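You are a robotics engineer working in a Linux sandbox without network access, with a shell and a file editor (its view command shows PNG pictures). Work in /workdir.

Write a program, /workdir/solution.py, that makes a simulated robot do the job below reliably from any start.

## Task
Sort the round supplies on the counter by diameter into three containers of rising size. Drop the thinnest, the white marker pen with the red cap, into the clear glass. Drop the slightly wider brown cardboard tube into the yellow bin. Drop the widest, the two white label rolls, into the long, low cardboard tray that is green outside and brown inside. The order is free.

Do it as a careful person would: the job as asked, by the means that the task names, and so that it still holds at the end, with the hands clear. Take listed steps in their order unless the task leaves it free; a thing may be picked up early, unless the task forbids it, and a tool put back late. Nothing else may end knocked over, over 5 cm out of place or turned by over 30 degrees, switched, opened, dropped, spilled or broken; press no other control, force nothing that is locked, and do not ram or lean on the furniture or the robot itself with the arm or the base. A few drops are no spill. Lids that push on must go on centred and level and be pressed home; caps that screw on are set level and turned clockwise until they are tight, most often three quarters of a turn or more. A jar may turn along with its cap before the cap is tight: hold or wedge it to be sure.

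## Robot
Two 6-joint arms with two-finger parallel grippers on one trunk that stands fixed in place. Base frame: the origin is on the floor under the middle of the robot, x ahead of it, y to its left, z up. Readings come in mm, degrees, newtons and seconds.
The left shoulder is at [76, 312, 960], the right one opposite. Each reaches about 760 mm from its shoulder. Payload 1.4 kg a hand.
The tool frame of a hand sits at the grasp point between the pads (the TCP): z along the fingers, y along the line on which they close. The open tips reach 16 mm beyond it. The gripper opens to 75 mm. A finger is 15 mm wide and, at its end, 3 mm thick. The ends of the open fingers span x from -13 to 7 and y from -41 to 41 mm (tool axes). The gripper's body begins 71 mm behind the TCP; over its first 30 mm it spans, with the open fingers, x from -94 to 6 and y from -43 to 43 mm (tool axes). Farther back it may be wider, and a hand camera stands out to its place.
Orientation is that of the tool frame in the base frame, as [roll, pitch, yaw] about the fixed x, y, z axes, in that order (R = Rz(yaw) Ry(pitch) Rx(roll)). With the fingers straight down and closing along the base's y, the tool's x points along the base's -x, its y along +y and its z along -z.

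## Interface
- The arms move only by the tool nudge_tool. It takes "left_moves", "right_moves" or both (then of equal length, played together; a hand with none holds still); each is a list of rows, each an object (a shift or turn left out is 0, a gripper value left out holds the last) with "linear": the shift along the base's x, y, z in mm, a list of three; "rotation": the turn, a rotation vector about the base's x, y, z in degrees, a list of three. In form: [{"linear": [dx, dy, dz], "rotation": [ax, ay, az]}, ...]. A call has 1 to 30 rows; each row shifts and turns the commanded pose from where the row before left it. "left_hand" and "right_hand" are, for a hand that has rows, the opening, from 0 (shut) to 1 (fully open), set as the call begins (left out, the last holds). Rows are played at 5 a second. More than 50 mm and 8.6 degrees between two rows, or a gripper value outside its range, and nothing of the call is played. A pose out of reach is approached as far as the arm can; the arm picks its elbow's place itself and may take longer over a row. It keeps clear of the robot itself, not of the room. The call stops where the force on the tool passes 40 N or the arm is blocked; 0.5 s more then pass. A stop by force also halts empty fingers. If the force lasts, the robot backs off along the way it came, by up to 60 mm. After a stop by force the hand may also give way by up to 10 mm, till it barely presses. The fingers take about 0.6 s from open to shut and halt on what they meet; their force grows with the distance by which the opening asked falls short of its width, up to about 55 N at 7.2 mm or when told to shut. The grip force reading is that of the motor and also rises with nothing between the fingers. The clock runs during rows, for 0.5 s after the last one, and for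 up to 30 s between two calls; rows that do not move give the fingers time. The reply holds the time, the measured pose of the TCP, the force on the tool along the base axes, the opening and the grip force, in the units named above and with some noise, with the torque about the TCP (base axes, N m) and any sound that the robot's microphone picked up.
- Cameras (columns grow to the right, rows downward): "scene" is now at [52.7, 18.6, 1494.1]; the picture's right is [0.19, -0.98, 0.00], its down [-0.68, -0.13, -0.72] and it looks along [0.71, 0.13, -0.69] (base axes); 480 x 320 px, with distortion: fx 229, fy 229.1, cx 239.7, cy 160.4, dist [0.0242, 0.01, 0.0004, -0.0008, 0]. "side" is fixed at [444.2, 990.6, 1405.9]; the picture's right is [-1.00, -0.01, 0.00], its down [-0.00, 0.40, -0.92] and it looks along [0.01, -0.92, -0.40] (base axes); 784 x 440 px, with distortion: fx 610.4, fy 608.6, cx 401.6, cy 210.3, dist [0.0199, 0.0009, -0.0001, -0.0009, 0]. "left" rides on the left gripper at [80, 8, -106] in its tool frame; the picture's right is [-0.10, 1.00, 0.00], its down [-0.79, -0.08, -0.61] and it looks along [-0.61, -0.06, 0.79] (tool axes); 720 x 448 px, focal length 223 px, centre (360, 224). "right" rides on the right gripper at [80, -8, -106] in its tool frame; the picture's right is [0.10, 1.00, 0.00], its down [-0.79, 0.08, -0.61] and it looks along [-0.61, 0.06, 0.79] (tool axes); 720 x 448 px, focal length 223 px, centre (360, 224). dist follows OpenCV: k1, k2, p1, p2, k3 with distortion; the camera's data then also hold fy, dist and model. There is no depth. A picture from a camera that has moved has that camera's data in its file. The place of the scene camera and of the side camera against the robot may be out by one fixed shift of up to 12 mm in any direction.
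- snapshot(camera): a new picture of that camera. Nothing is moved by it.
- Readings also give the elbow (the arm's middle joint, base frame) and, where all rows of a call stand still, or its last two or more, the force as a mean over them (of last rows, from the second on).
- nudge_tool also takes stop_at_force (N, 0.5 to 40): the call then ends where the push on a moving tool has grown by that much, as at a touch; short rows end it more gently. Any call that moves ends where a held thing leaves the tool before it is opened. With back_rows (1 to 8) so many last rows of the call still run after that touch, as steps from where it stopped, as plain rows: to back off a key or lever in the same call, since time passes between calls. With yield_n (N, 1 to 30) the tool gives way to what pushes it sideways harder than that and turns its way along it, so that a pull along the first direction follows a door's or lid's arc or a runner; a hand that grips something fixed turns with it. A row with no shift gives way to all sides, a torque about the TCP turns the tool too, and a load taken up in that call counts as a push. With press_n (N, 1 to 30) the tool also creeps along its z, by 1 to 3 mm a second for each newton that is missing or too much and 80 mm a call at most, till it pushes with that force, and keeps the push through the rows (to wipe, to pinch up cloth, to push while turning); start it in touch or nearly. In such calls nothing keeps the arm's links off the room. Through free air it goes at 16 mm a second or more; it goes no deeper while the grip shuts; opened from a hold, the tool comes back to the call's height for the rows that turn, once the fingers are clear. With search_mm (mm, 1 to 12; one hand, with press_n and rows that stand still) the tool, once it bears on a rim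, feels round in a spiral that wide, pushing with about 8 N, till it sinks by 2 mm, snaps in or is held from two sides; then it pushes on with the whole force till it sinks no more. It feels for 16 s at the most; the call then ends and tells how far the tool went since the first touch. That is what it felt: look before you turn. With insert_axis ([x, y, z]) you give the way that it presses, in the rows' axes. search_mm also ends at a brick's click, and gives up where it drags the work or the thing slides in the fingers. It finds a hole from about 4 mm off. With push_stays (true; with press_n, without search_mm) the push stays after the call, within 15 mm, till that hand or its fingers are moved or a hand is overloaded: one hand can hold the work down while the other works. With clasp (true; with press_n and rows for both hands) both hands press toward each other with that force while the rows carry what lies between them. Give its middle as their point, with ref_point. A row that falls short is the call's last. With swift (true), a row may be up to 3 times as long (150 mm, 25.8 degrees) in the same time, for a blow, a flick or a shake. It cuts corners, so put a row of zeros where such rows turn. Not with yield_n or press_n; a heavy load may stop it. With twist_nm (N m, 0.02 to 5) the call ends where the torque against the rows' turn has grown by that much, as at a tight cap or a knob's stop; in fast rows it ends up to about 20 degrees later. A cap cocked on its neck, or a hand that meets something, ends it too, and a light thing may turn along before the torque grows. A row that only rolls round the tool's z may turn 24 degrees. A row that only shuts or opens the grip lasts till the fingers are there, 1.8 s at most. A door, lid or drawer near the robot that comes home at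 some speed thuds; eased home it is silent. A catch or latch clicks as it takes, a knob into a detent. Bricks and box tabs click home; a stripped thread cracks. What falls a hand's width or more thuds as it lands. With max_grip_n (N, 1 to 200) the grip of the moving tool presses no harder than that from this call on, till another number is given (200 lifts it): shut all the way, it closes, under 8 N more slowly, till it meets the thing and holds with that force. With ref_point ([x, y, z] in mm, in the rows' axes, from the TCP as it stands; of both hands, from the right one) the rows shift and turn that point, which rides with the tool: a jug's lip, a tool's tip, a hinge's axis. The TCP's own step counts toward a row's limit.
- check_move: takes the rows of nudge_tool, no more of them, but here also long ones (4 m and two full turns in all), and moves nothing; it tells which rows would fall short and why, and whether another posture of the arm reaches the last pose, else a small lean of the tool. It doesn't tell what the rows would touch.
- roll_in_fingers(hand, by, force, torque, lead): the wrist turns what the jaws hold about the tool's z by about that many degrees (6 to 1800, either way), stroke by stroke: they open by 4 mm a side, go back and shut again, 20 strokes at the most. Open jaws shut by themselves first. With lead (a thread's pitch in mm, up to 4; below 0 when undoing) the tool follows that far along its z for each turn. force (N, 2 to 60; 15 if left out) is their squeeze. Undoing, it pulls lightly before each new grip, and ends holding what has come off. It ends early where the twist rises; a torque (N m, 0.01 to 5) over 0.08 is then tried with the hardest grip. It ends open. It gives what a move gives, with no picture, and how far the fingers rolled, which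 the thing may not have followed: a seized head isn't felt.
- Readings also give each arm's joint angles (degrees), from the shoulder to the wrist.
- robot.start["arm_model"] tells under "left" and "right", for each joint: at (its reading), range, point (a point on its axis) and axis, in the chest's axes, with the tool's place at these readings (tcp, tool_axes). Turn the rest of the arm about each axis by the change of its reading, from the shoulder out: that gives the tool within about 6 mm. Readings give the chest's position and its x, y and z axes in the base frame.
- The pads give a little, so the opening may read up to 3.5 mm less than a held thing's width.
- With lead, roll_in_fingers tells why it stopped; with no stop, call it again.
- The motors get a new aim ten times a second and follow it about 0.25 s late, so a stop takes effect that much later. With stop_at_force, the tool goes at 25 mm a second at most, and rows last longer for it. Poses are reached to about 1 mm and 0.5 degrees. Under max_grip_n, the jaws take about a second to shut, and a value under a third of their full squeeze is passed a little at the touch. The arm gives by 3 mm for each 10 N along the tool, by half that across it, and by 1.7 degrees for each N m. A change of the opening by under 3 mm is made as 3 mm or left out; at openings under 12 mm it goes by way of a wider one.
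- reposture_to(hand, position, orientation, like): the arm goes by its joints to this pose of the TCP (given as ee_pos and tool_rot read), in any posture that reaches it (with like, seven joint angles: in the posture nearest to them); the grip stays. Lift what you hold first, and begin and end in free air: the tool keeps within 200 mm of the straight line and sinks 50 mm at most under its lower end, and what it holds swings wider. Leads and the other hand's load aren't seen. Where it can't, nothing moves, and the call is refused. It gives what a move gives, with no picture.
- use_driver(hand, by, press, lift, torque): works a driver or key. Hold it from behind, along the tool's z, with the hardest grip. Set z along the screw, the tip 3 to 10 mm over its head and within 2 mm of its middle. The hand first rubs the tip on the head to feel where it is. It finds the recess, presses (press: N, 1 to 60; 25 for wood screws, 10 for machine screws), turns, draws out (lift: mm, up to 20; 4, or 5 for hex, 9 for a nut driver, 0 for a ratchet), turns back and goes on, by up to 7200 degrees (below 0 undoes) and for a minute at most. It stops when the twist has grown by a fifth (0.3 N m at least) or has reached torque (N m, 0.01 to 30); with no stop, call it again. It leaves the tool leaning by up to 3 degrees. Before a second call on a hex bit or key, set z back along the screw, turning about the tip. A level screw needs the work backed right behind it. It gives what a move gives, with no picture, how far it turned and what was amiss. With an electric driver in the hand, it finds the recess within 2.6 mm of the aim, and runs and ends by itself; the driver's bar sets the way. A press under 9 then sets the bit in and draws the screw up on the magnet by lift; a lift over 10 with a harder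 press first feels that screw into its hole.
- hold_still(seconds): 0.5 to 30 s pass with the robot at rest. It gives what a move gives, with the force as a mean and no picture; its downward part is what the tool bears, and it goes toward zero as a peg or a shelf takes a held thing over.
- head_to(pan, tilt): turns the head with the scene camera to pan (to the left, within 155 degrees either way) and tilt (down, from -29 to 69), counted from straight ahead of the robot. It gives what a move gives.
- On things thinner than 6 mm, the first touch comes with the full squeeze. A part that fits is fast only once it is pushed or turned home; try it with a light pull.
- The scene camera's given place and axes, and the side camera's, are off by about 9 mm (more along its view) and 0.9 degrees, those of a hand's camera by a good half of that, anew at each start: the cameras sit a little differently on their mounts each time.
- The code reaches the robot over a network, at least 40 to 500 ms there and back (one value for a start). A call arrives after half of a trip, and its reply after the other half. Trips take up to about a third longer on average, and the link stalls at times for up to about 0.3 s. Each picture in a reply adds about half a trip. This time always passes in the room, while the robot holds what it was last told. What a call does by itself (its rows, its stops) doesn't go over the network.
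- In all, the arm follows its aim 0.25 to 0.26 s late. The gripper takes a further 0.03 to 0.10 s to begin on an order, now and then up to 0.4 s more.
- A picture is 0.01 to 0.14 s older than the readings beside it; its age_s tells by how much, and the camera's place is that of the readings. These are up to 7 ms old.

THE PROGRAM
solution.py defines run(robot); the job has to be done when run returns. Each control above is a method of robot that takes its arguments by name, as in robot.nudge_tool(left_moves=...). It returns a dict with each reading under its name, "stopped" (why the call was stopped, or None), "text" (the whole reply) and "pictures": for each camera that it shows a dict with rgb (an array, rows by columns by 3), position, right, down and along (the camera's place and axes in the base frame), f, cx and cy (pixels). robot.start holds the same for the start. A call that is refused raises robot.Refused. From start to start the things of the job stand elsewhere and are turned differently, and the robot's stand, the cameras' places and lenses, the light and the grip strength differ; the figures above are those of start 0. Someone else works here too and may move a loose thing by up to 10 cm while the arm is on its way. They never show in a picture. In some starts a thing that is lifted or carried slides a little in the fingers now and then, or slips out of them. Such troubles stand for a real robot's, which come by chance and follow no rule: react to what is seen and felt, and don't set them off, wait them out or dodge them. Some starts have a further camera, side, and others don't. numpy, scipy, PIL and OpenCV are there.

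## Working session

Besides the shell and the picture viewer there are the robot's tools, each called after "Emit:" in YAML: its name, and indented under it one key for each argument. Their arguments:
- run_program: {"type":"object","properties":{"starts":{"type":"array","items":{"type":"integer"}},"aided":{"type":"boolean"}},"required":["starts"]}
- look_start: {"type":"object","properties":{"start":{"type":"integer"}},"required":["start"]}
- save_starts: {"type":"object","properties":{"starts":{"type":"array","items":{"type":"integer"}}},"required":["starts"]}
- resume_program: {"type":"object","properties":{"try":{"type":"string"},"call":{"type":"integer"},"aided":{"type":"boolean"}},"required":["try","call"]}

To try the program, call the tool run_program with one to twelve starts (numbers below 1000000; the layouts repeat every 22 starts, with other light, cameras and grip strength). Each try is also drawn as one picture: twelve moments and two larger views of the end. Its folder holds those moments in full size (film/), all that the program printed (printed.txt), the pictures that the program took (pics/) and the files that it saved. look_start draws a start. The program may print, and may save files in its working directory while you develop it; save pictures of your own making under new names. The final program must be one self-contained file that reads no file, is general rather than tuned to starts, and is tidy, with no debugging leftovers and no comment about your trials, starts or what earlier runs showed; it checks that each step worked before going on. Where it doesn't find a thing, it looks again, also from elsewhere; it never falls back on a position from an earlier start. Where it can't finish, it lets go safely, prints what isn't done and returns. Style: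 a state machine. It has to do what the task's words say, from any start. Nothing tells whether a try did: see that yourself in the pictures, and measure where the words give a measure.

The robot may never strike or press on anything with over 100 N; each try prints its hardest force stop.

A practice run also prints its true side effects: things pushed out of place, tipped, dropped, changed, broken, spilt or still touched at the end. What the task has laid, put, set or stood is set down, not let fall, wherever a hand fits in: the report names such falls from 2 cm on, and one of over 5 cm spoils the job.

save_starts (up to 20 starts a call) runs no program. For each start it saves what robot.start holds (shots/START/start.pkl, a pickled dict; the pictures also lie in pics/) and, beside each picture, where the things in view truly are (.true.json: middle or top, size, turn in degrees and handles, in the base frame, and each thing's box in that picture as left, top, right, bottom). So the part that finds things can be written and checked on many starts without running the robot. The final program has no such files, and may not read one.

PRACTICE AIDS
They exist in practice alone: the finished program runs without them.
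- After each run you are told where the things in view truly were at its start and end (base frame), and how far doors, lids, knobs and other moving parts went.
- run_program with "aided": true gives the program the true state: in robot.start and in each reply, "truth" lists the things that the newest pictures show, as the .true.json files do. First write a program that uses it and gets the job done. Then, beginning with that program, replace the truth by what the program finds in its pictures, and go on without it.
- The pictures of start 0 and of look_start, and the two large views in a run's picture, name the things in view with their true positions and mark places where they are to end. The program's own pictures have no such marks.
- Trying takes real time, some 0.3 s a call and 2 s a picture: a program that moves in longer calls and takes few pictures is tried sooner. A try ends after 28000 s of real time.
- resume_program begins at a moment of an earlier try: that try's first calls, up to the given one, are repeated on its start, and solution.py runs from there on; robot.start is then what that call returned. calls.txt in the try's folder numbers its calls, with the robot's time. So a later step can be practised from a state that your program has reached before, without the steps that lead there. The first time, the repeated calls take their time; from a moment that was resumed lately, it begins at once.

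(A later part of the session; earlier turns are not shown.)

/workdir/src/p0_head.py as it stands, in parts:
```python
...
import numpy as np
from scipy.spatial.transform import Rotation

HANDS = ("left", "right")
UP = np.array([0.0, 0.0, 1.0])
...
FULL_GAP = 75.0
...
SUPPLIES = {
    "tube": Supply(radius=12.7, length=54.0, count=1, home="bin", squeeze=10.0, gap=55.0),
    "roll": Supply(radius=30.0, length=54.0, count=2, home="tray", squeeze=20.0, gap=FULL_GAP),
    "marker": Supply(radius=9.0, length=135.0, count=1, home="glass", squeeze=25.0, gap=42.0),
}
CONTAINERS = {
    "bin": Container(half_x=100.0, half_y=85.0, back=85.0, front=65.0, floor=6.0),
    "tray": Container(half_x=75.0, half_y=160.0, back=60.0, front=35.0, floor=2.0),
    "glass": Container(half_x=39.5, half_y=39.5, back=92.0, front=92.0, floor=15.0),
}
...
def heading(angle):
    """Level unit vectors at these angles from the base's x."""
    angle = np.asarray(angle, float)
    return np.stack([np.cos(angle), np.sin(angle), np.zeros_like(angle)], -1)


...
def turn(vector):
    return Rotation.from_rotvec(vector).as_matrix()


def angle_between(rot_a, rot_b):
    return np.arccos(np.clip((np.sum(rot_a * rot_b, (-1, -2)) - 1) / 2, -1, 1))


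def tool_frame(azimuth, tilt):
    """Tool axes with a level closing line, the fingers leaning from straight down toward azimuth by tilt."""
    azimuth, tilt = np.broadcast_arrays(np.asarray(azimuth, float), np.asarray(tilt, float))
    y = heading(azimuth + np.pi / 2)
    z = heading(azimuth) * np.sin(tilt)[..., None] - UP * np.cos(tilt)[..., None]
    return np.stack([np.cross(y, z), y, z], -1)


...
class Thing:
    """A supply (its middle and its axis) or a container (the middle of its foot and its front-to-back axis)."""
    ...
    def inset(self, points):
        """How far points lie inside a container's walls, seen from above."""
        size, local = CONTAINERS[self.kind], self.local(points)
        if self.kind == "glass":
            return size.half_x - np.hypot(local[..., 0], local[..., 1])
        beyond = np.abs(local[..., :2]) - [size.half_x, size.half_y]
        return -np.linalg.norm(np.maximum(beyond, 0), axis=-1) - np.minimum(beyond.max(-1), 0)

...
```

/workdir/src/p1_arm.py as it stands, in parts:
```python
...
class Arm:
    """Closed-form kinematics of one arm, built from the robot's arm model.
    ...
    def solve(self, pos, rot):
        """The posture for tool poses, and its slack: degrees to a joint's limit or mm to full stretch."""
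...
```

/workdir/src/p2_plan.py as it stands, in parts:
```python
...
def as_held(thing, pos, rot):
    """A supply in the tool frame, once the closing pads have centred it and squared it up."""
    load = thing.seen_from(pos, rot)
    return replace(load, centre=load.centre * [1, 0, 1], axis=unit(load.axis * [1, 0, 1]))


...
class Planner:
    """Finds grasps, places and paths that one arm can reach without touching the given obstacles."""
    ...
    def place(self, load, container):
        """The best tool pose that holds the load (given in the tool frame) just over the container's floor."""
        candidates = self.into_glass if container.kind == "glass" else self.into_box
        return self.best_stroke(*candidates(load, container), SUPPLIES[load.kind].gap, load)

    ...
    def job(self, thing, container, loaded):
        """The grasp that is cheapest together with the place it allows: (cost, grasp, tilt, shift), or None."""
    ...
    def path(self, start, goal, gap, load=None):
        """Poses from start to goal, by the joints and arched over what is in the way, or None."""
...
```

```bash
cd /workdir; cat > src/p3_body.py <<'E'

# ---------------------------------------------------------------- moving

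ROW_SHIFT = 36.0
ROW_TURN = np.radians(6.5)
STILL = {"linear": [0.0, 0.0, 0.0], "rotation": [0.0, 0.0, 0.0]}


class Body:
    """Plays paths on the robot and keeps its latest readings."""

    def __init__(self, robot):
        self.robot, self.readings = robot, robot.start
        chest = np.array(robot.start["chest position"], float)
        self.arms = {hand: Arm(hand, robot.start["arm_model"][hand], chest) for hand in HANDS}

    def pose(self, hand):
        rot = Rotation.from_euler("xyz", self.readings[f"{hand}_tool_rot"], degrees=True).as_matrix()
        return np.array(self.readings[f"{hand}_ee_pos"], float), rot

    def gap(self, hand):
        return float(self.readings[f"{hand}_finger_gap"])

    def picture(self, camera):
        return self.robot.snapshot(camera=camera)["pictures"][camera]

    def follow(self, paths, pace=1.0, **options):
        """Moves each hand through its poses with a soft start and stop; true if nothing stopped the move."""
        tracks = {}
        for hand, (pos, rot) in paths.items():
            pos, rot = (np.concatenate([[now], later[1:]]) for now, later in zip(self.pose(hand), (pos, rot)))
            effort = np.maximum(np.linalg.norm(np.diff(pos, axis=0), axis=1) / ROW_SHIFT,
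                                angle_between(rot[1:], rot[:-1]) / ROW_TURN)
            tracks[hand] = pos, rot, np.concatenate([[0], np.cumsum(effort / pace + 1e-6)])
        count = int(np.ceil(max(track[2][-1] for track in tracks.values()))) + 2
        speed = np.minimum(np.minimum(np.arange(count), np.arange(count)[::-1]) + 1, 3)
        progress = np.concatenate([[0], np.cumsum(speed)]) / speed.sum()
        rows = {}
        for hand, (pos, rot, effort) in tracks.items():
            at = np.minimum(progress * effort[-1], effort[-1])
            shifts = np.diff([np.interp(at, effort, pos[:, i]) for i in range(3)], axis=1).T
            frames = Slerp(effort, Rotation.from_matrix(rot))(at)
            turns = (frames[1:] * frames[:-1].inv()).as_rotvec(degrees=True)
            rows[f"{hand}_moves"] = [{"linear": s.tolist(), "rotation": t.tolist()}
                                     for s, t in zip(shifts, turns)] + [STILL] * 2
        for first in range(0, count + 2, 30):
            self.readings = self.robot.nudge_tool(**{name: r[first:first + 30] for name, r in rows.items()}, **options)
            if self.readings["stopped"]:
                print(f"A move was stopped: {self.readings['stopped']}")
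                return False
        return True

    def straight(self, hand, pos, rot, pace=0.6, **options):
        now = self.pose(hand)
        return self.follow({hand: (np.array([now[0], pos]), np.array([now[1], rot]))}, pace, **options)

    def grip(self, hand, gap, **options):
        """Sets the opening and waits for the fingers."""
        self.readings = self.robot.nudge_tool(
            **{f"{hand}_moves": [STILL] * 2, f"{hand}_hand": float(np.clip(gap / FULL_GAP, 0, 1))}, **options)

E
sed -i 's/import Rotation$/import Rotation, Slerp/' src/p0_head.py
cat > src/x_aided.py <<'E'
import json
NAMES={'marker pen':'marker','spent label core':'tube','label roll':'roll','water glass':'glass','returns bin':'bin','lip balm tray':'tray'}
def things_from(truth):
    out=[]
    for t in truth:
        k=NAMES.get(t['name'])
        if not k or 'centre' not in t: continue
        c=np.array(t['centre']); yaw=np.radians(t['yaw'])
        if k in CONTAINERS:
            c=c*[1,1,0]+[0,0,860]; ax=heading(yaw+np.pi/2)
        elif k=='marker': ax=heading(yaw) if t['tilt']<20 or t['foot_top_z'][1]<890 else UP.copy()
        else: ax=UP.copy() if t['tilt']<45 else heading(yaw)
        if not any(o.kind==k and np.linalg.norm(o.centre-c)<3 for o in out): out.append(Thing(k,c,ax))
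    return out
def run(robot):
    B=Body(robot); rad=np.radians; LOG=[]
    def look(cams,tag,hand=None):
        T=[]
        for c in cams:
            r=robot.snapshot(camera=c); T+=r['truth']
            LOG.append(dict(cam=c,tag=tag,hand=hand,truth=[t for t in r['truth'] if t['name'] in NAMES],pos=r['pictures'][c]['position'].tolist(),
                poses={h:[x.tolist() for x in B.pose(h)] for h in HANDS},gaps={h:B.gap(h) for h in HANDS}))
        json.dump(LOG,open('log.json','w'))
        return things_from(T)
    def show(tag,hand,kind=None):
        r=B.readings; p,R=B.pose(hand)
        t=[t for t in LOG[-1]['truth'] if NAMES[t['name']]==kind and 'centre' in t]
        t=min(t,key=lambda t:np.linalg.norm(t['centre']-p)) if t else None
        print(f"{r['time']:.1f} {tag} {hand} p={p} gap={B.gap(hand)} gf={r[hand+'_grip_force']} F={r[hand+'_wrist_force']}",
              (t['centre'],t['yaw'],t['tilt'],t['foot_top_z'],(R.T@(t['centre']-p)).round(1).tolist()) if t else '')
    B.follow({h:(np.array([B.pose(h)[0],B.pose(h)[0]*[1,1,0]+[0,0,985]]),np.array([B.pose(h)[1],tool_frame(0,rad(10))])) for h in HANDS},0.6)
    OUT={'left':(np.array([400,260,1045.]),tool_frame(0,rad(20))),'right':(np.array([400,-200,1045.]),tool_frame(0,rad(20)))}
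    PARK={'left':(np.array([360,430,1060.]),tool_frame(rad(10),rad(25))),'right':(np.array([360,-430,1060.]),tool_frame(rad(-10),rad(25)))}
    W=[]
    def travel(targets,load=None):
        paths={h:Planner(B.arms[h],[w for w in W if w is not skip]).path(B.pose(h),t,B.gap(h),load) for h,t in targets.items()}
        return B.follow(paths)
    skip=None
    robot.head_to(pan=0,tilt=48)
    for it in range(8):
        skip=None
        travel(OUT)
        W=look(['left','right','scene'],'survey')
        C={w.kind:w for w in W if w.kind in CONTAINERS}
        todo=[w for k in SUPPLIES for w in W if w.kind==k and C[SUPPLIES[k].home].inset(w.centre)<0]
        if not todo: break
        th=todo[0]; k=th.kind; size=SUPPLIES[k]; cont=C[size.home]; skip=th
        res=[]
        for h in HANDS:
            P=Planner(B.arms[h],[w for w in W if w is not th]); j=P.job(th,cont,P)
            if j: res.append((j[0],h,j,P))
        if not res: print('no plan',th); break
        _,h,(c,g,tilt,shift,pl),P=min(res,key=lambda r:r[0])
        o=[x for x in HANDS if x!=h][0]
        print('JOB',k,h,np.degrees(tilt),shift,th.centre)
        B.grip(h,size.gap)
        travel({h:(g.pos+g.way_out,g.rot),o:PARK[o]})
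        def same(V): 
            v=[w for w in V if w.kind==k and np.linalg.norm(w.centre-th.centre)<3]
            return bool(v)
        V=look([h],'hover',h); show('hover',h,k)
        if not same(V):
            print('MOVED at hover'); continue
        B.straight(h,g.pos+g.way_out*0.4,g.rot)
        V=look([h],'near',h); show('near',h,k)
        if not same(V):
            print('MOVED at near'); B.straight(h,g.pos+g.way_out,g.rot); continue
        B.straight(h,g.pos,g.rot,stop_at_force=6)
        V=look([h],'at',h); show('at',h,k); print('   err',(B.pose(h)[0]-g.pos).round(1),np.degrees(angle_between(B.pose(h)[1],g.rot)).round(1))
        B.grip(h,0,max_grip_n=size.squeeze)
        V=look([h],'gripped',h); show('gripped',h,k)
        load=as_held(th,g.pos,g.rot)
        ok=B.straight(h,g.pos+g.way_out,g.rot)
        V=look([h],'lifted',h); show('lifted',h,k)
        if ok and B.gap(h)>size.radius:
            ok=travel({h:(pl.pos+pl.way_out,pl.rot)},load)
            V=look([h,'scene',o],'over',h); show('over',h,k)
            c2=[w for w in V if w.kind==cont.kind]
            if c2 and np.linalg.norm(c2[0].centre-cont.centre)>3:
                print('CONTAINER MOVED',cont.centre,c2[0].centre)
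                P.obstacles=[w for w in P.obstacles if w is not cont]+[c2[0]]
                pl=P.place(load,c2[0]); B.straight(h,pl.pos+pl.way_out,pl.rot)
        if ok and B.gap(h)>size.radius:
            ok=B.straight(h,pl.pos,pl.rot,stop_at_force=5)
            V=look([h],'down',h); show('down',h,k)
            B.grip(h,size.gap); print('   sound',[l for l in B.readings['text'].split('\n') if 'sound' in l or 'heard' in l])
            V=look([h],'released',h); show('released',h,k)
            B.straight(h,pl.pos+pl.way_out,pl.rot)
            V=look([h],'out',h); show('out',h,k)
        else:
            print('LOST',[l for l in B.readings['text'].split('\n') if not l.startswith(('left_','right_','chest','head'))])
            B.grip(h,size.gap)
        B.grip(h,75)
    travel(PARK); look(['scene'],'end')
E
cat src/p0_head.py src/p1_arm.py src/p2_plan.py src/p3_body.py src/x_aided.py > solution.py
```

```text
(no output)
```

Emit:
run_program:
  starts: [0]
  aided: true

```text
start 0: the program ran to its end; ended at 214 s after 167 calls; force stops 0; side effects: none; picture: runs/004_start0/film.png
truly, at the start (base frame, mm): marker pen middle [548.0, 331.0, 869.0], turned 165.0 degrees; water glass middle [640.0, 154.0, 906.0], turned -169.0 degrees; spent label core middle [437.0, 35.0, 887.0], turned 108.0 degrees; returns bin middle [640.0, -10.0, 902.0], turned -90.0 degrees; label roll middle [453.0, -154.0, 887.0], turned 60.0 degrees; lip balm tray top [605.0, -286.0, 862.0], turned -89.0 degrees; label roll middle [453.0, -44.0, 887.0], turned -15.0 degrees; lip balm tray middle [605.0, -286.0, 890.0], turned -89.0 degrees; cash box key middle [722.0, -480.0, 946.0], turned to 0.0 degrees (shut 0.0, open 90.0); top supply chest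 drawer middle [744.0, -370.0, 744.0], slid to 0.0 (shut 0.0, open 615.0); stock card middle [820.0, -280.0, 860.0], turned -90.0 degrees; mint lip balm middle [750.0, 655.0, 877.0], turned -85.0 degrees; lemon swirl lid middle [750.0, 540.0, 883.0], turned -90.0 degrees; cash box middle [790.0, -480.0, 897.0], turned -90.0 degrees; cash box lid middle [787.0, -480.0, 950.0], turned to -0.0 degrees (shut 0.0, open 105.0); mint swirl lid middle [750.0, 465.0, 883.0], turned -90.0 degrees
truly, at the end (base frame, mm): marker pen middle [548.0, 331.0, 869.0], turned 165.0 degrees; water glass middle [640.0, 154.0, 906.0], turned -169.0 degrees; spent label core middle [607.0, 0.0, 875.0], turned 92.0 degrees; returns bin middle [640.0, -10.0, 902.0], turned -90.0 degrees; label roll middle [608.0, -218.0, 890.0], turned 43.0 degrees; lip balm tray top [606.0, -287.0, 862.0], turned -89.0 degrees; label roll middle [602.0, -348.0, 890.0], turned -47.0 degrees; lip balm tray middle [606.0, -287.0, 890.0], turned -89.0 degrees; cash box key middle [722.0, -480.0, 946.0], turned to 0.0 degrees (shut 0.0, open 90.0); price checker switch middle [706.0, 338.0, 899.0], turned to 12.0 degrees (shut -12.0, open 12.0); void key middle [706.0, 260.0, 898.0], slid to -0.0 (shut 0.0, open 3.0); mint swirl lid middle [750.0, 465.0, 883.0], turned -90.0 degrees; mint lip balm tester middle [750.0, 465.0, 866.0], turned -90.0 degrees; cash box lid middle [787.0, -480.0, 950.0], turned to -0.0 degrees (shut 0.0, open 105.0); lemon swirl lid middle [750.0, 540.0, 883.0], turned -90.0 degrees
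truly, parts that move: cash box key turns from 0 (shut) to 90 (open) degrees: 0 at the start, 0 to 0 on the way, 0 at the end; top supply chest drawer slides from 0 (shut) to 615 (open) mm: 0 at the start, 0 to 0 on the way, 0 at the end; cash box lid turns from 0 (shut) to 105 (open) degrees: -0 at the start, -0 to -0 on the way, -0 at the end; price checker switch turns from -12 (shut) to 12 (open) degrees: 12 at the start, 12 to 12 on the way, 12 at the end; void key slides from 0 (shut) to 3 (open) mm: -0 at the start, -0 to -0 on the way, -0 at the end; clear key slides from 0 (shut) to 3 (open) mm: -0 at the start, -0 to -0 on the way, -0 at the end; print key slides from 0 (shut) to 3 (open) mm: -0 at the start, -0 to -0 on the way, -0 at the end; right counter cupboard door turns from 0 (shut) to 108 (open) degrees: 0 at the start, 0 to 0 on the way, 0 at the end
 902.1] gap=0.0 gf=33.2 F=[6.5, 1.0, 1.2] ([548.0, 331.0, 869.0], 165.0, 0, [860.0, 878.0], [21.9, -3.0, 28.5])
162.6 lifted left p=[540.8 332.8 949.1] gap=0.0 gf=33.4 F=[8.2, 0.1, 0.7] ([548.0, 331.0, 869.0], 165.0, 0, [860.0, 878.0], [14.3, 0.1, 79.2])
LOST ['time: 162.6', "left joints allow a turn about the tool's z of: [100.0, -140.0]"]
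JOB marker left 14.999999999999998 33.0 [548. 331. 869.]
176.5 hover left p=[533.3 332.1 953.5] gap=41.8 gf=0.1 F=[-7.4, -1.0, -2.1] ([548.0, 331.0, 869.0], 165.0, 0, [860.0, 878.0], [8.5, 1.9, 85.3])
178.9 near left p=[561.  330.4 907.8] gap=41.8 gf=0.1 F=[-6.7, -0.3, -1.9] ([548.0, 331.0, 869.0], 165.0, 0, [860.0, 878.0], [22.5, -2.6, 34.1])
A move was stopped: stopped in row 2 (left hand): the force on the tool changed by as much as was asked; the commanded pose now lies on the row's line, as far along as the tool got
180.3 at left p=[561.7 330.5 904.2] gap=41.8 gf=0.1 F=[-0.7, 0.5, -0.6] ([548.0, 331.0, 869.0], 165.0, 0, [860.0, 878.0], [22.1, -2.9, 30.5])
   err [-15.5   7.3  24.9] 0.3
183.4 gripped left p=[561.3 330.6 908.5] gap=0.0 gf=38.4 F=[-4.8, 0.4, -1.1] ([548.0, 331.0, 869.0], 165.0, 0, [860.0, 878.0], [22.8, -2.9, 34.8])
185.8 lifted left p=[540.3 331.2 940.8] gap=0.0 gf=38.5 F=[7.3, -1.2, 2.2] ([548.0, 331.0, 869.0], 165.0, 0, [860.0, 878.0], [11.0, 2.2, 71.3])
LOST ['time: 185.8', "left joints allow a turn about the tool's z of: [100.0, -140.0]"]
JOB marker left 14.999999999999998 33.0 [548. 331. 869.]
198.8 hover left p=[535.8 332.6 953.8] gap=42.0 gf=0.0 F=[-7.6, -2.2, -1.8] ([548.0, 331.0, 869.0], 165.0, 0, [860.0, 878.0], [10.8, 1.0, 85.0])
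201.2 near left p=[561.2 330.5 909.2] gap=42.0 gf=0.1 F=[-7.8, -0.1, -1.7] ([548.0, 331.0, 869.0], 165.0, 0, [860.0, 878.0], [22.9, -2.8, 35.5])
A move was stopped: stopped in row 2 (left hand): the force on the tool changed by as much as was asked; the commanded pose now lies on the row's line, as far along as the tool got
202.6 at left p=[561.8 330.1 902.7] gap=42.0 gf=0.1 F=[7.1, 0.5, 1.7] ([548.0, 331.0, 869.0], 165.0, 0, [860.0, 878.0], [21.6, -2.6, 29.2])
   err [-15.4   6.9  23.4] 0.4
205.6 gripped left p=[561.2 329.7 901.2] gap=0.0 gf=32.7 F=[1.8, -0.1, -0.6] ([548.0, 331.0, 869.0], 165.0, 0, [860.0, 878.0], [20.7, -2.0, 27.9])
207.9 lifted left p=[538.6 332.8 946. ] gap=0.0 gf=33.3 F=[5.8, -0.6, 0.8] ([548.0, 331.0, 869.0], 165.0, 0, [860.0, 878.0], [10.3, 0.8, 76.9])
LOST ['time: 207.9', "left joints allow a turn about the tool's z of: [100.0, -140.0]"]
```

```bash
cd /workdir; head -62 runs/004_start0/printed.txt | cut -c1-190
```

```text
JOB tube left 45.0 0.0 [437.  35. 887.]
14.0 hover left p=[438.1  35.8 981.8] gap=55.0 gf=0.0 F=[2.1, -0.9, 1.8] ([437.0, 35.0, 887.0], 108.0, 0, [860.0, 914.0], [69.1, -0.7, 64.9])
16.4 near left p=[438.   34.5 927.4] gap=55.0 gf=0.1 F=[0.0, -0.4, 2.2] ([437.0, 35.0, 887.0], 108.0, 0, [860.0, 914.0], [29.4, -0.3, 27.7])
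18.9 at left p=[436.1  35.7 899.4] gap=55.0 gf=0.0 F=[0.1, 0.0, 3.0] ([437.0, 35.0, 887.0], 108.0, 0, [860.0, 914.0], [8.0, -0.1, 9.5])
   err [-0.9  0.7 -0.4] 0.3
22.4 gripped left p=[435.7  35.7 896.3] gap=25.3 gf=12.4 F=[-1.7, 1.7, 0.4] ([433.0, 32.0, 889.0], 109.0, 8, [859.0, 918.0], [5.2, -4.6, 5.1])
25.0 lifted left p=[435.3  36.3 957.2] gap=25.3 gf=12.4 F=[0.8, 0.3, -2.0] ([432.0, 32.0, 949.0], 109.0, 8, [919.0, 978.0], [5.8, -5.4, 5.8])
28.0 over left p=[5.5780e+02 9.0000e-01 1.0147e+03] gap=25.3 gf=12.1 F=[-5.4, 4.0, -1.9] ([550.0, -7.0, 1007.0], 130.0, 7, [978.0, 1036.0], [9.5, -9.5, 1.3])
A move was stopped: stopped in row 1 (left hand): the force on the tool changed by as much as was asked; the commanded pose now lies on the row's line, as far along as the tool got
29.8 down left p=[5.5850e+02 1.0000e-01 1.0126e+03] gap=25.3 gf=12.2 F=[1.3, -0.4, 0.1] ([552.0, -7.0, 1005.0], 130.0, 7, [976.0, 1033.0], [8.7, -8.4, 2.0])
   sound []
32.1 released left p=[5.5780e+02 8.0000e-01 1.0124e+03] gap=55.2 gf=0.1 F=[0.2, -0.4, -1.6] ([607.0, 0.0, 875.0], 92.0, 90, [859.0, 892.0], [64.6, 11.0, 130.4])
34.0 out left p=[ 560.1    2.6 1011.7] gap=55.2 gf=0.0 F=[-6.0, 4.0, -2.5] ([607.0, 0.0, 875.0], 92.0, 90, [859.0, 892.0], [65.5, 8.5, 128.6])
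JOB roll right 35.0 0.0 [ 453. -154.  887.]
44.6 hover right p=[ 454.1 -153.7  961.1] gap=75.0 gf=0.0 F=[2.9, 0.7, 0.5] ([453.0, -154.0, 887.0], 60.0, 0, [860.0, 914.0], [42.9, 0.1, 60.4])
46.7 near right p=[ 453.9 -154.2  929.8] gap=75.0 gf=0.1 F=[0.3, 0.3, 1.3] ([453.0, -154.0, 887.0], 60.0, 0, [860.0, 914.0], [25.7, 0.6, 34.2])
49.5 at right p=[ 453.1 -153.2  894.3] gap=75.0 gf=0.1 F=[0.0, 0.2, 1.6] ([453.0, -154.0, 887.0], 60.0, 0, [860.0, 914.0], [4.5, -0.7, 5.8])
   err [0.1 0.8 0.3] 0.2
52.0 gripped right p=[ 452.3 -153.   893.7] gap=58.5 gf=16.5 F=[-2.3, -0.6, 1.5] ([454.0, -158.0, 887.0], 60.0, 0, [860.0, 914.0], [4.0, -5.3, 5.4])
54.6 lifted right p=[ 448.7 -155.4  947.4] gap=58.5 gf=16.2 F=[0.9, -0.1, -2.9] ([450.0, -159.0, 940.0], 60.0, 2, [911.0, 968.0], [4.0, -3.8, 6.2])
57.5 over right p=[ 603.9 -212.4  983. ] gap=58.5 gf=16.9 F=[-7.6, -1.9, -3.7] ([605.0, -212.0, 975.0], 43.0, 1, [947.0, 1003.0], [3.8, 0.4, 7.1])
A move was stopped: stopped in row 2 (right hand): the force on the tool changed by as much as was asked; the commanded pose now lies on the row's line, as far along as the tool got
59.5 down right p=[ 601.1 -212.6  978.6] gap=58.5 gf=16.5 F=[-4.3, 0.0, -2.1] ([602.0, -213.0, 971.0], 42.0, 0, [943.0, 998.0], [3.7, -0.4, 6.7])
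   sound []
61.0 released right p=[ 602.4 -212.3  981.3] gap=74.6 gf=0.0 F=[-5.1, 0.0, -2.4] ([608.0, -218.0, 890.0], 43.0, 0, [863.0, 917.0], [49.1, -5.9, 77.2])
64.1 out right p=[ 605.3 -216.3  969.6] gap=74.6 gf=0.0 F=[-2.1, 0.3, 1.0] ([608.0, -218.0, 890.0], 43.0, 0, [863.0, 917.0], [44.2, -1.9, 66.3])
JOB roll right 50.0 0.0 [453. -44. 887.]
74.4 hover right p=[451.8 -46.3 962.2] gap=74.6 gf=0.0 F=[3.9, 2.1, -0.1] ([453.0, -44.0, 887.0], -15.0, 0, [860.0, 914.0], [55.7, 0.9, 50.5])
76.6 near right p=[452.9 -42.3 933. ] gap=74.6 gf=0.1 F=[-0.2, -0.6, 1.7] ([453.0, -44.0, 887.0], -15.0, 0, [860.0, 914.0], [36.3, -1.4, 28.2])
79.5 at right p=[452.3 -43.  892.7] gap=74.6 gf=0.1 F=[0.1, 0.6, 3.0] ([453.0, -44.0, 887.0], -15.0, 0, [860.0, 914.0], [4.4, -1.2, 3.7])
   err [-0.7  1.  -1.3] 0.5
82.0 gripped right p=[451.4 -43.  891.6] gap=58.5 gf=15.9 F=[-2.6, -1.7, -0.3] ([456.0, -48.0, 887.0], -15.0, 0, [860.0, 914.0], [2.8, -6.7, 3.8])
84.6 lifted right p=[448.2 -47.6 943.3] gap=58.5 gf=15.9 F=[-0.5, 0.6, -3.6] ([451.0, -52.0, 938.0], -15.0, 3, [908.0, 967.0], [3.9, -5.2, 3.6])
88.5 over right p=[ 607.9 -354.1  986.5] gap=58.5 gf=16.6 F=[-2.2, 0.1, 0.2] ([610.0, -351.0, 980.0], -47.0, 2, [952.0, 1008.0], [3.7, 3.0, 5.8])
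A move was stopped: stopped in row 4 (right hand): the force on the tool changed by as much as was asked; the commanded pose now lies on the row's line, as far along as the tool got
91.9 down right p=[ 602.6 -353.5  940.9] gap=58.5 gf=16.3 F=[-2.9, -0.2, -2.1] ([605.0, -351.0, 934.0], -47.0, 2, [906.0, 962.0], [3.6, 2.4, 6.4])
   sound []
93.5 released right p=[ 605.3 -354.8  944.1] gap=74.6 gf=0.0 F=[3.2, -0.4, -0.5] ([602.0, -348.0, 890.0], -47.0, 0, [863.0, 917.0], [43.4, 6.7, 32.4])
95.6 out right p=[ 608.7 -355.6  966.7] gap=74.6 gf=0.0 F=[-0.4, 0.3, -2.0] ([602.0, -348.0, 890.0], -47.0, 0, [863.0, 917.0], [62.9, 7.6, 44.4])
JOB marker left 14.999999999999998 33.0 [548. 331. 869.]
108.6 hover left p=[537.  332.4 951.9] gap=40.9 gf=0.1 F=[-10.9, -1.9, -4.5] ([548.0, 331.0, 869.0], 165.0, 0, [860.0, 878.0], [10.7, 1.3, 82.9])
111.0 near left p=[560.8 331.3 908.4] gap=40.9 gf=0.0 F=[-4.7, 0.2, -0.9] ([548.0, 331.0, 869.0], 165.0, 0, [860.0, 878.0], [22.1, -3.7, 34.8])
A move was stopped: stopped in row 2 (left hand): the force on the tool changed by as much as was asked; the commanded pose now lies on the row's line, as far along as the tool got
112.5 at left p=[559.7 330.4 898.9] gap=40.9 gf=0.0 F=[6.9, 0.1, 0.2] ([548.0, 331.0, 869.0], 165.0, 0, [860.0, 878.0], [18.5, -2.4, 26.1])
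   err [-17.5   7.2  19.6] 0.7
115.7 gripped left p=[560.3 330.2 905.7] gap=0.0 gf=30.4 F=[-3.8, 0.0, -1.6] ([548.0, 331.0, 869.0], 165.0, 0, [860.0, 878.0], [21.0, -2.3, 32.4])
118.0 lifted left p=[537.6 331.8 941.9] gap=0.0 gf=31.0 F=[2.4, -0.2, -1.1] ([548.0, 331.0, 869.0], 165.0, 0, [860.0, 878.0], [8.1, 2.3, 73.2])
LOST ['time: 118.0', "left joints allow a turn about the tool's z of: [100.0, -140.0]"]
JOB marker left 14.999999999999998 33.0 [548. 331. 869.]
131.7 hover left p=[534.1 332.3 953.1] gap=42.0 gf=0.1 F=[-7.9, -1.8, -2.4] ([548.0, 331.0, 869.0], 165.0, 0, [860.0, 878.0], [8.9, 1.9, 84.8])
134.0 near left p=[559.2 329.  908.4] gap=42.0 gf=0.0 F=[-6.9, -0.2, -0.7] ([548.0, 331.0, 869.0], 165.0, 0, [860.0, 878.0], [21.3, -1.0, 35.0])
A move was stopped: stopped in row 2 (left hand): the force on the tool changed by as much as was asked; the commanded pose now lies on the row's line, as far along as the tool got
135.3 at left p=[558.4 329.1 902.7] gap=42.0 gf=0.1 F=[5.8, 0.1, 0.9] ([548.0, 331.0, 869.0], 165.0, 0, [860.0, 878.0], [18.7, -0.8, 30.0])
   err [-18.8   5.9  23.4] 0.4
138.4 gripped left p=[557.8 328.4 903.1] gap=0.0 gf=31.6 F=[-2.7, -0.2, -2.0] ([548.0, 331.0, 869.0], 165.0, 0, [860.0, 878.0], [18.4, 0.1, 30.5])
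140.8 lifted left p=[537.5 333.3 945.8] gap=0.0 gf=31.4 F=[-0.2, -1.2, -1.4] ([548.0, 331.0, 869.0], 165.0, 0, [860.0, 878.0], [8.6, 0.8, 77.1])
LOST ['time: 140.8', "left joints allow a turn about the tool's z of: [100.0, -140.0]"]
JOB marker left 14.999999999999998 33.0 [548. 331. 869.]
153.6 hover left p=[529.4 334.2 953.7] gap=42.0 gf=0.1 F=[-7.7, -1.9, -1.9] ([548.0, 331.0, 869.0], 165.0, 0, [860.0, 878.0], [3.5, 1.5, 86.7])
156.0 near left p=[563.1 330.1 908.8] gap=42.0 gf=0.1 F=[-7.5, -0.3, -1.0] ([548.0, 331.0, 869.0], 165.0, 0, [860.0, 878.0], [24.7, -3.2, 34.6])
A move was stopped: stopped in row 2 (left hand): the force on the tool changed by as much as was asked; the commanded pose now lies on the row's line, as far along as the tool got
157.3 at left p=[563.2 330.1 905.7] gap=42.0 gf=0.0 F=[0.4, 0.1, 0.4] ([548.0, 331.0, 869.0], 165.0, 0, [860.0, 878.0], [23.8, -3.2, 31.7])
```

```bash
cd /workdir; cat > src/x2.py <<'E'
def run(robot):
    B=Body(robot); rad=np.radians
    np.set_printoptions(suppress=True,precision=1)
    B.follow({h:(np.array([B.pose(h)[0],B.pose(h)[0]*[1,1,0]+[0,0,985]]),np.array([B.pose(h)[1],tool_frame(0,rad(10))])) for h in HANDS},0.6)
    h='left'; P=Planner(B.arms[h],[])
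    def rep(t,goal):
        p,R=B.pose(h); r=B.readings
        print(f"  {t} {r['time']:.1f}",(p-goal[0]).round(1),Rotation.from_matrix(R@goal[1].T).as_rotvec(degrees=True).round(1),r[h+'_wrist_force'],r[h+'_joint angles'])
    for pos,az,t in (([400,300,1000],0,20),([535,332,950],-15,15),([520,350,1000],0,45),([520,200,1020],-10,45),([640,200,1060],-10,90),([500,300,960],0,35)):
        goal=(np.array(pos,float),tool_frame(rad(az),rad(t)))
        print(pos,az,t,'slack',B.arms[h].solve(*goal)[1])
        B.follow({h:P.path(B.pose(h),goal,75)}); rep('arr',goal)
        for i in range(4):
            B.readings=robot.hold_still(seconds=0.5); rep('hold',goal)
        B.readings=robot.hold_still(seconds=2); rep('hold2',goal)
        B.straight(h,*goal); rep('corr',goal)
        B.readings=robot.hold_still(seconds=1); rep('hold1',goal)
E
cat src/p0_head.py src/p1_arm.py src/p2_plan.py src/p3_body.py src/x2.py > solution.py
```

```text
(no output)
```

Emit:
run_program:
  starts: [0]

```text
start 0: the program ran to its end; ended at 84 s after 49 calls; force stops 0; side effects: none; picture: runs/005_start0/film.png
truly, at the start (base frame, mm): marker pen middle [548.0, 331.0, 869.0], turned 165.0 degrees; water glass middle [640.0, 154.0, 906.0], turned -169.0 degrees; spent label core middle [437.0, 35.0, 887.0], turned 108.0 degrees; returns bin middle [640.0, -10.0, 902.0], turned -90.0 degrees; label roll middle [453.0, -154.0, 887.0], turned 60.0 degrees; lip balm tray top [605.0, -286.0, 862.0], turned -89.0 degrees; label roll middle [453.0, -44.0, 887.0], turned -15.0 degrees; lip balm tray middle [605.0, -286.0, 890.0], turned -89.0 degrees; cash box key middle [722.0, -480.0, 946.0], turned to 0.0 degrees (shut 0.0, open 90.0); top supply chest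 drawer middle [744.0, -370.0, 744.0], slid to 0.0 (shut 0.0, open 615.0); stock card middle [820.0, -280.0, 860.0], turned -90.0 degrees; mint lip balm middle [750.0, 655.0, 877.0], turned -85.0 degrees; lemon swirl lid middle [750.0, 540.0, 883.0], turned -90.0 degrees; cash box middle [790.0, -480.0, 897.0], turned -90.0 degrees; cash box lid middle [787.0, -480.0, 950.0], turned to -0.0 degrees (shut 0.0, open 105.0); mint swirl lid middle [750.0, 465.0, 883.0], turned -90.0 degrees
truly, at the end (base frame, mm): marker pen middle [548.0, 331.0, 869.0], turned 165.0 degrees; water glass middle [640.0, 154.0, 906.0], turned -169.0 degrees; spent label core middle [437.0, 35.0, 887.0], turned 108.0 degrees; returns bin middle [640.0, -10.0, 902.0], turned -90.0 degrees; label roll middle [453.0, -154.0, 887.0], turned 60.0 degrees; lip balm tray top [605.0, -286.0, 862.0], turned -89.0 degrees; label roll middle [453.0, -44.0, 887.0], turned -15.0 degrees; price checker switch middle [706.0, 338.0, 899.0], turned to 12.0 degrees (shut -12.0, open 12.0); void key middle [706.0, 260.0, 898.0], slid to -0.0 (shut 0.0, open 3.0); lip balm tray middle [605.0, -286.0, 890.0], turned -89.0 degrees; clear key middle [706.0, 200.0, 898.0], slid to -0.0 (shut 0.0, open 3.0); mint swirl lid middle [750.0, 465.0, 883.0], turned -90.0 degrees; lemon lip balm tester middle [750.0, 540.0, 866.0], turned -90.0 degrees; cash box key middle [722.0, -480.0, 946.0], turned to 0.0 degrees (shut 0.0, open 90.0); top supply chest drawer middle [744.0, -370.0, 744.0], slid to 0.0 (shut 0.0, open 615.0); cash box lid middle [787.0, -480.0, 950.0], turned to -0.0 degrees (shut 0.0, open 105.0)
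truly, parts that move: cash box key turns from 0 (shut) to 90 (open) degrees: 0 at the start, 0 to 0 on the way, 0 at the end; top supply chest drawer slides from 0 (shut) to 615 (open) mm: 0 at the start, 0 to 0 on the way, 0 at the end; cash box lid turns from 0 (shut) to 105 (open) degrees: -0 at the start, -0 to -0 on the way, -0 at the end; price checker switch turns from -12 (shut) to 12 (open) degrees: 12 at the start, 12 to 12 on the way, 12 at the end; void key slides from 0 (shut) to 3 (open) mm: -0 at the start, -0 to -0 on the way, -0 at the end; clear key slides from 0 (shut) to 3 (open) mm: -0 at the start, -0 to -0 on the way, -0 at the end; print key slides from 0 (shut) to 3 (open) mm: -0 at the start, -0 to -0 on the way, -0 at the end; label printer lid turns from 0 (shut) to 110 (open) degrees: -0 at the start, -0 to -0 on the way, -0 at the end
1.   0. ] [-4.1, 1.4, -2.7] [12.6, 11.6, 0.0, 91.2, 31.1, 91.6, 2.0]
  hold 47.7 [-2.9  1.3  4.4] [-0.5 -1.   0. ] [-4.4, 2.1, -3.2] [12.6, 11.6, 0.0, 91.2, 31.1, 91.6, 2.0]
  hold 48.8 [-2.9  1.3  4.4] [-0.5 -1.   0. ] [-4.0, 2.4, -2.5] [12.6, 11.6, 0.0, 91.2, 31.1, 91.6, 2.0]
  hold 50.0 [-2.9  1.3  4.4] [-0.5 -1.   0. ] [-5.5, 1.4, -2.0] [12.6, 11.6, 0.0, 91.2, 31.1, 91.6, 2.0]
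  hold2 52.7 [-2.9  1.3  4.4] [-0.5 -1.   0. ] [-5.1, 1.7, -3.0] [12.6, 11.6, 0.0, 91.2, 31.1, 91.6, 2.0]
  corr 54.3 [ 0.2 -0.1  0.4] [ 0.1 -0.2  0.2] [-3.4, 1.3, -1.8] [12.9, 13.0, 0.0, 89.9, 31.9, 92.3, 2.1]
  hold1 56.0 [ 0.2 -0.1  0.4] [ 0.1 -0.2  0.2] [-3.0, 0.7, -1.1] [12.9, 13.0, 0.0, 89.9, 31.9, 92.3, 2.1]
[640, 200, 1060] -10 90 slack 50.56382639193884
  arr 59.0 [ 0.8 -1.7  6.1] [-0.3  0.   0.1] [0.9, -0.3, 1.8] [9.9, 21.3, 0.0, 104.8, -36.1, 90.1, 0.3]
  hold 60.1 [ 0.8 -1.7  6.1] [-0.3  0.   0.2] [-0.3, -0.8, 2.6] [9.9, 21.3, 0.0, 104.8, -36.1, 90.1, 0.3]
  hold 61.3 [ 0.8 -1.7  6.1] [-0.3  0.   0.2] [-1.2, -0.6, 1.5] [9.9, 21.3, 0.0, 104.8, -36.1, 90.1, 0.3]
  hold 62.5 [ 0.8 -1.7  6.1] [-0.3  0.   0.1] [0.9, -1.1, 2.7] [9.9, 21.3, 0.0, 104.8, -36.1, 90.1, 0.3]
  hold 63.6 [ 0.8 -1.7  6.1] [-0.3  0.   0.2] [0.9, -0.1, 1.0] [9.9, 21.3, 0.0, 104.8, -36.1, 90.1, 0.3]
  hold2 66.3 [ 0.8 -1.7  6.1] [-0.3  0.   0.1] [0.9, -0.7, 2.0] [9.9, 21.3, 0.0, 104.8, -36.1, 90.1, 0.3]
  corr 68.0 [ 0.4  0.  -0.3] [-0.3  0.2  0.2] [0.1, -0.8, 3.0] [9.7, 21.7, 0.0, 105.7, -37.2, 89.9, 0.3]
  hold1 69.6 [ 0.4  0.  -0.3] [-0.2  0.2  0.2] [0.4, -1.2, 3.1] [9.7, 21.7, 0.0, 105.7, -37.2, 89.9, 0.3]
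[500, 300, 960] 0 35 slack 54.23229761587071
  arr 72.9 [ -0.1  -0.3 -13.2] [ 0.2  1.  -0.7] [1.1, -0.4, -1.4] [0.0, 16.1, 0.0, 97.4, 32.5, 89.8, -0.6]
  hold 74.1 [ -0.1  -0.3 -13.2] [ 0.2  1.  -0.7] [1.4, -0.4, -1.9] [0.0, 16.1, 0.0, 97.4, 32.5, 89.8, -0.6]
  hold 75.3 [ -0.1  -0.3 -13.2] [ 0.2  1.  -0.7] [0.7, -1.8, -2.1] [0.0, 16.1, 0.0, 97.4, 32.5, 89.8, -0.6]
  hold 76.5 [ -0.1  -0.3 -13.2] [ 0.2  1.  -0.7] [0.9, -0.9, -1.5] [0.0, 16.1, 0.0, 97.4, 32.5, 89.8, -0.6]
  hold 77.6 [ -0.1  -0.3 -13.2] [ 0.2  1.  -0.7] [1.5, -0.8, -1.4] [0.0, 16.1, 0.0, 97.4, 32.5, 89.8, -0.6]
  hold2 80.3 [ -0.1  -0.3 -13.2] [ 0.2  1.  -0.7] [1.6, -0.4, -2.2] [0.0, 16.1, 0.0, 97.4, 32.5, 89.8, -0.6]
  corr 82.0 [-0.7  0.4 -0.9] [ 0.1  0.4 -0.4] [-0.1, -0.7, -3.3] [-0.1, 15.2, 0.0, 96.1, 34.1, 89.8, -0.5]
  hold1 83.7 [-0.7  0.4 -0.9] [ 0.1  0.4 -0.4] [-0.7, -0.3, -2.9] [-0.1, 15.2, 0.0, 96.1, 34.1, 89.8, -0.5]
```

```bash
cd /workdir; grep -v "  hold " runs/005_start0/printed.txt | cut -c1-150
```

```text
[400, 300, 1000] 0 20 slack 27.553801894738562
  arr 5.4 [-1.9  0.   4.5] [ 0.1 -0.2 -0.5] [3.2, -0.2, 2.2] [0.0, 5.5, 0.0, 93.2, 61.2, 89.9, -0.4]
  hold2 12.7 [-1.9  0.   4.5] [ 0.1 -0.2 -0.5] [4.1, 1.1, 1.0] [0.0, 5.5, 0.0, 93.2, 61.2, 89.9, -0.4]
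  corr 14.4 [0.1 0.9 3.3] [-0.  -0.6 -0.2] [0.9, 0.2, 1.6] [-0.2, 5.5, 0.0, 93.5, 60.4, 89.9, -0.4]
  hold1 16.1 [0.1 0.9 3.3] [-0.  -0.6 -0.2] [2.0, 0.5, 2.1] [-0.2, 5.5, 0.0, 93.5, 60.4, 89.9, -0.4]
[535, 332, 950] -15 15 slack 14.292827416196607
  arr 18.6 [ 0.  -1.   0.6] [ 0.4 -0.5  0.7] [-10.8, -1.9, -3.5] [-3.7, 45.2, 0.0, 47.6, 72.4, 85.7, -17.4]
  hold2 26.0 [ 0.  -0.8  0.6] [ 0.4 -0.5  0.7] [-7.5, -0.5, -3.1] [-3.7, 45.2, 0.0, 47.6, 72.4, 85.7, -17.4]
  corr 27.7 [1.4 0.6 0.1] [ 0.1 -0.   0.1] [3.7, -0.2, 1.9] [-3.9, 46.7, 0.0, 45.0, 74.1, 85.3, -18.2]
  hold1 29.4 [1.4 0.6 0. ] [0.  0.  0.1] [2.5, -0.4, 1.9] [-3.9, 46.7, 0.0, 45.0, 74.1, 85.3, -18.2]
[520, 350, 1000] 0 45 slack 60.404481753368465
  arr 32.0 [ 1.2 -0.1 -5.9] [ 0.3  1.  -0.7] [5.1, -0.1, 0.7] [-7.6, 12.7, 0.0, 95.6, 28.0, 84.4, -6.2]
  hold2 39.4 [ 1.2 -0.1 -5.9] [ 0.3  1.  -0.7] [4.0, -0.1, 1.5] [-7.6, 12.7, 0.0, 95.6, 28.0, 84.4, -6.2]
  corr 41.1 [-0.8  0.3 -0.5] [-0.1  0.1 -0.1] [3.3, 0.3, 0.5] [-7.7, 11.5, 0.0, 96.3, 27.5, 84.5, -5.4]
  hold1 42.8 [-0.8  0.3 -0.5] [-0.1  0.1 -0.1] [3.5, 1.3, 0.4] [-7.7, 11.5, 0.0, 96.3, 27.5, 84.5, -5.4]
[520, 200, 1020] -10 45 slack 55.79382987765528
  arr 45.3 [-2.9  1.3  4.4] [-0.5 -1.   0. ] [-4.3, 2.5, -2.7] [12.6, 11.6, 0.0, 91.2, 31.1, 91.6, 2.0]
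  hold2 52.7 [-2.9  1.3  4.4] [-0.5 -1.   0. ] [-5.1, 1.7, -3.0] [12.6, 11.6, 0.0, 91.2, 31.1, 91.6, 2.0]
  corr 54.3 [ 0.2 -0.1  0.4] [ 0.1 -0.2  0.2] [-3.4, 1.3, -1.8] [12.9, 13.0, 0.0, 89.9, 31.9, 92.3, 2.1]
  hold1 56.0 [ 0.2 -0.1  0.4] [ 0.1 -0.2  0.2] [-3.0, 0.7, -1.1] [12.9, 13.0, 0.0, 89.9, 31.9, 92.3, 2.1]
[640, 200, 1060] -10 90 slack 50.56382639193884
  arr 59.0 [ 0.8 -1.7  6.1] [-0.3  0.   0.1] [0.9, -0.3, 1.8] [9.9, 21.3, 0.0, 104.8, -36.1, 90.1, 0.3]
  hold2 66.3 [ 0.8 -1.7  6.1] [-0.3  0.   0.1] [0.9, -0.7, 2.0] [9.9, 21.3, 0.0, 104.8, -36.1, 90.1, 0.3]
  corr 68.0 [ 0.4  0.  -0.3] [-0.3  0.2  0.2] [0.1, -0.8, 3.0] [9.7, 21.7, 0.0, 105.7, -37.2, 89.9, 0.3]
  hold1 69.6 [ 0.4  0.  -0.3] [-0.2  0.2  0.2] [0.4, -1.2, 3.1] [9.7, 21.7, 0.0, 105.7, -37.2, 89.9, 0.3]
[500, 300, 960] 0 35 slack 54.23229761587071
  arr 72.9 [ -0.1  -0.3 -13.2] [ 0.2  1.  -0.7] [1.1, -0.4, -1.4] [0.0, 16.1, 0.0, 97.4, 32.5, 89.8, -0.6]
  hold2 80.3 [ -0.1  -0.3 -13.2] [ 0.2  1.  -0.7] [1.6, -0.4, -2.2] [0.0, 16.1, 0.0, 97.4, 32.5, 89.8, -0.6]
  corr 82.0 [-0.7  0.4 -0.9] [ 0.1  0.4 -0.4] [-0.1, -0.7, -3.3] [-0.1, 15.2, 0.0, 96.1, 34.1, 89.8, -0.5]
  hold1 83.7 [-0.7  0.4 -0.9] [ 0.1  0.4 -0.4] [-0.7, -0.3, -2.9] [-0.1, 15.2, 0.0, 96.1, 34.1, 89.8, -0.5]
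```

```bash
cd /workdir; cat > src/x2.py <<'E'
def run(robot):
    B=Body(robot); rad=np.radians
    np.set_printoptions(suppress=True,precision=1)
    h='left'; P=Planner(B.arms[h],[])
    cmd=list(B.pose(h))
    orig=robot.nudge_tool
    class W:
        start=robot.start
        def nudge_tool(s,**k):
            for r in k.get('left_moves',[]):
                cmd[0]=cmd[0]+r['linear']; cmd[1]=turn(np.radians(r['rotation']))@cmd[1]
            return orig(**k)
        def snapshot(s,**k): return robot.snapshot(**k)
    B.robot=W()
    def rep(t,goal):
        p,R=B.pose(h); r=B.readings
        print(f"  {t} {r['time']:.1f} meas-goal",(p-goal[0]).round(1),'meas-cmd',(p-cmd[0]).round(1),Rotation.from_matrix(R@cmd[1].T).as_rotvec(degrees=True).round(1),r[h+'_wrist_force'])
    g=(B.pose(h)[0]*[1,1,0]+[0,0,985],tool_frame(0,rad(10)))
    B.straight(h,*g); rep('up',g)
    goal=(np.array([480,200,1020.]),tool_frame(rad(-10),rad(35)))
    B.follow({h:P.path(B.pose(h),goal,75)}); rep('arr',goal)
    for pace,d in ((0.6,[0,60,0]),(0.6,[0,-60,0]),(0.6,[0,0,50]),(0.6,[0,0,-40]),(0.25,[30,0,0]),(0.25,[-60,0,0]),(0.25,[0,60,0]),(0.25,[0,-60,0]),(0.25,[0,0,50])):
        g=(goal[0]+d,goal[1])
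        B.straight(h,*g,pace=pace); rep(f'out{d}',g)
        B.straight(h,*goal,pace=pace); rep('back',goal)
        B.picture(h)
E
cat src/p0_head.py src/p1_arm.py src/p2_plan.py src/p3_body.py src/x2.py > solution.py
```

```text
(no output)
```

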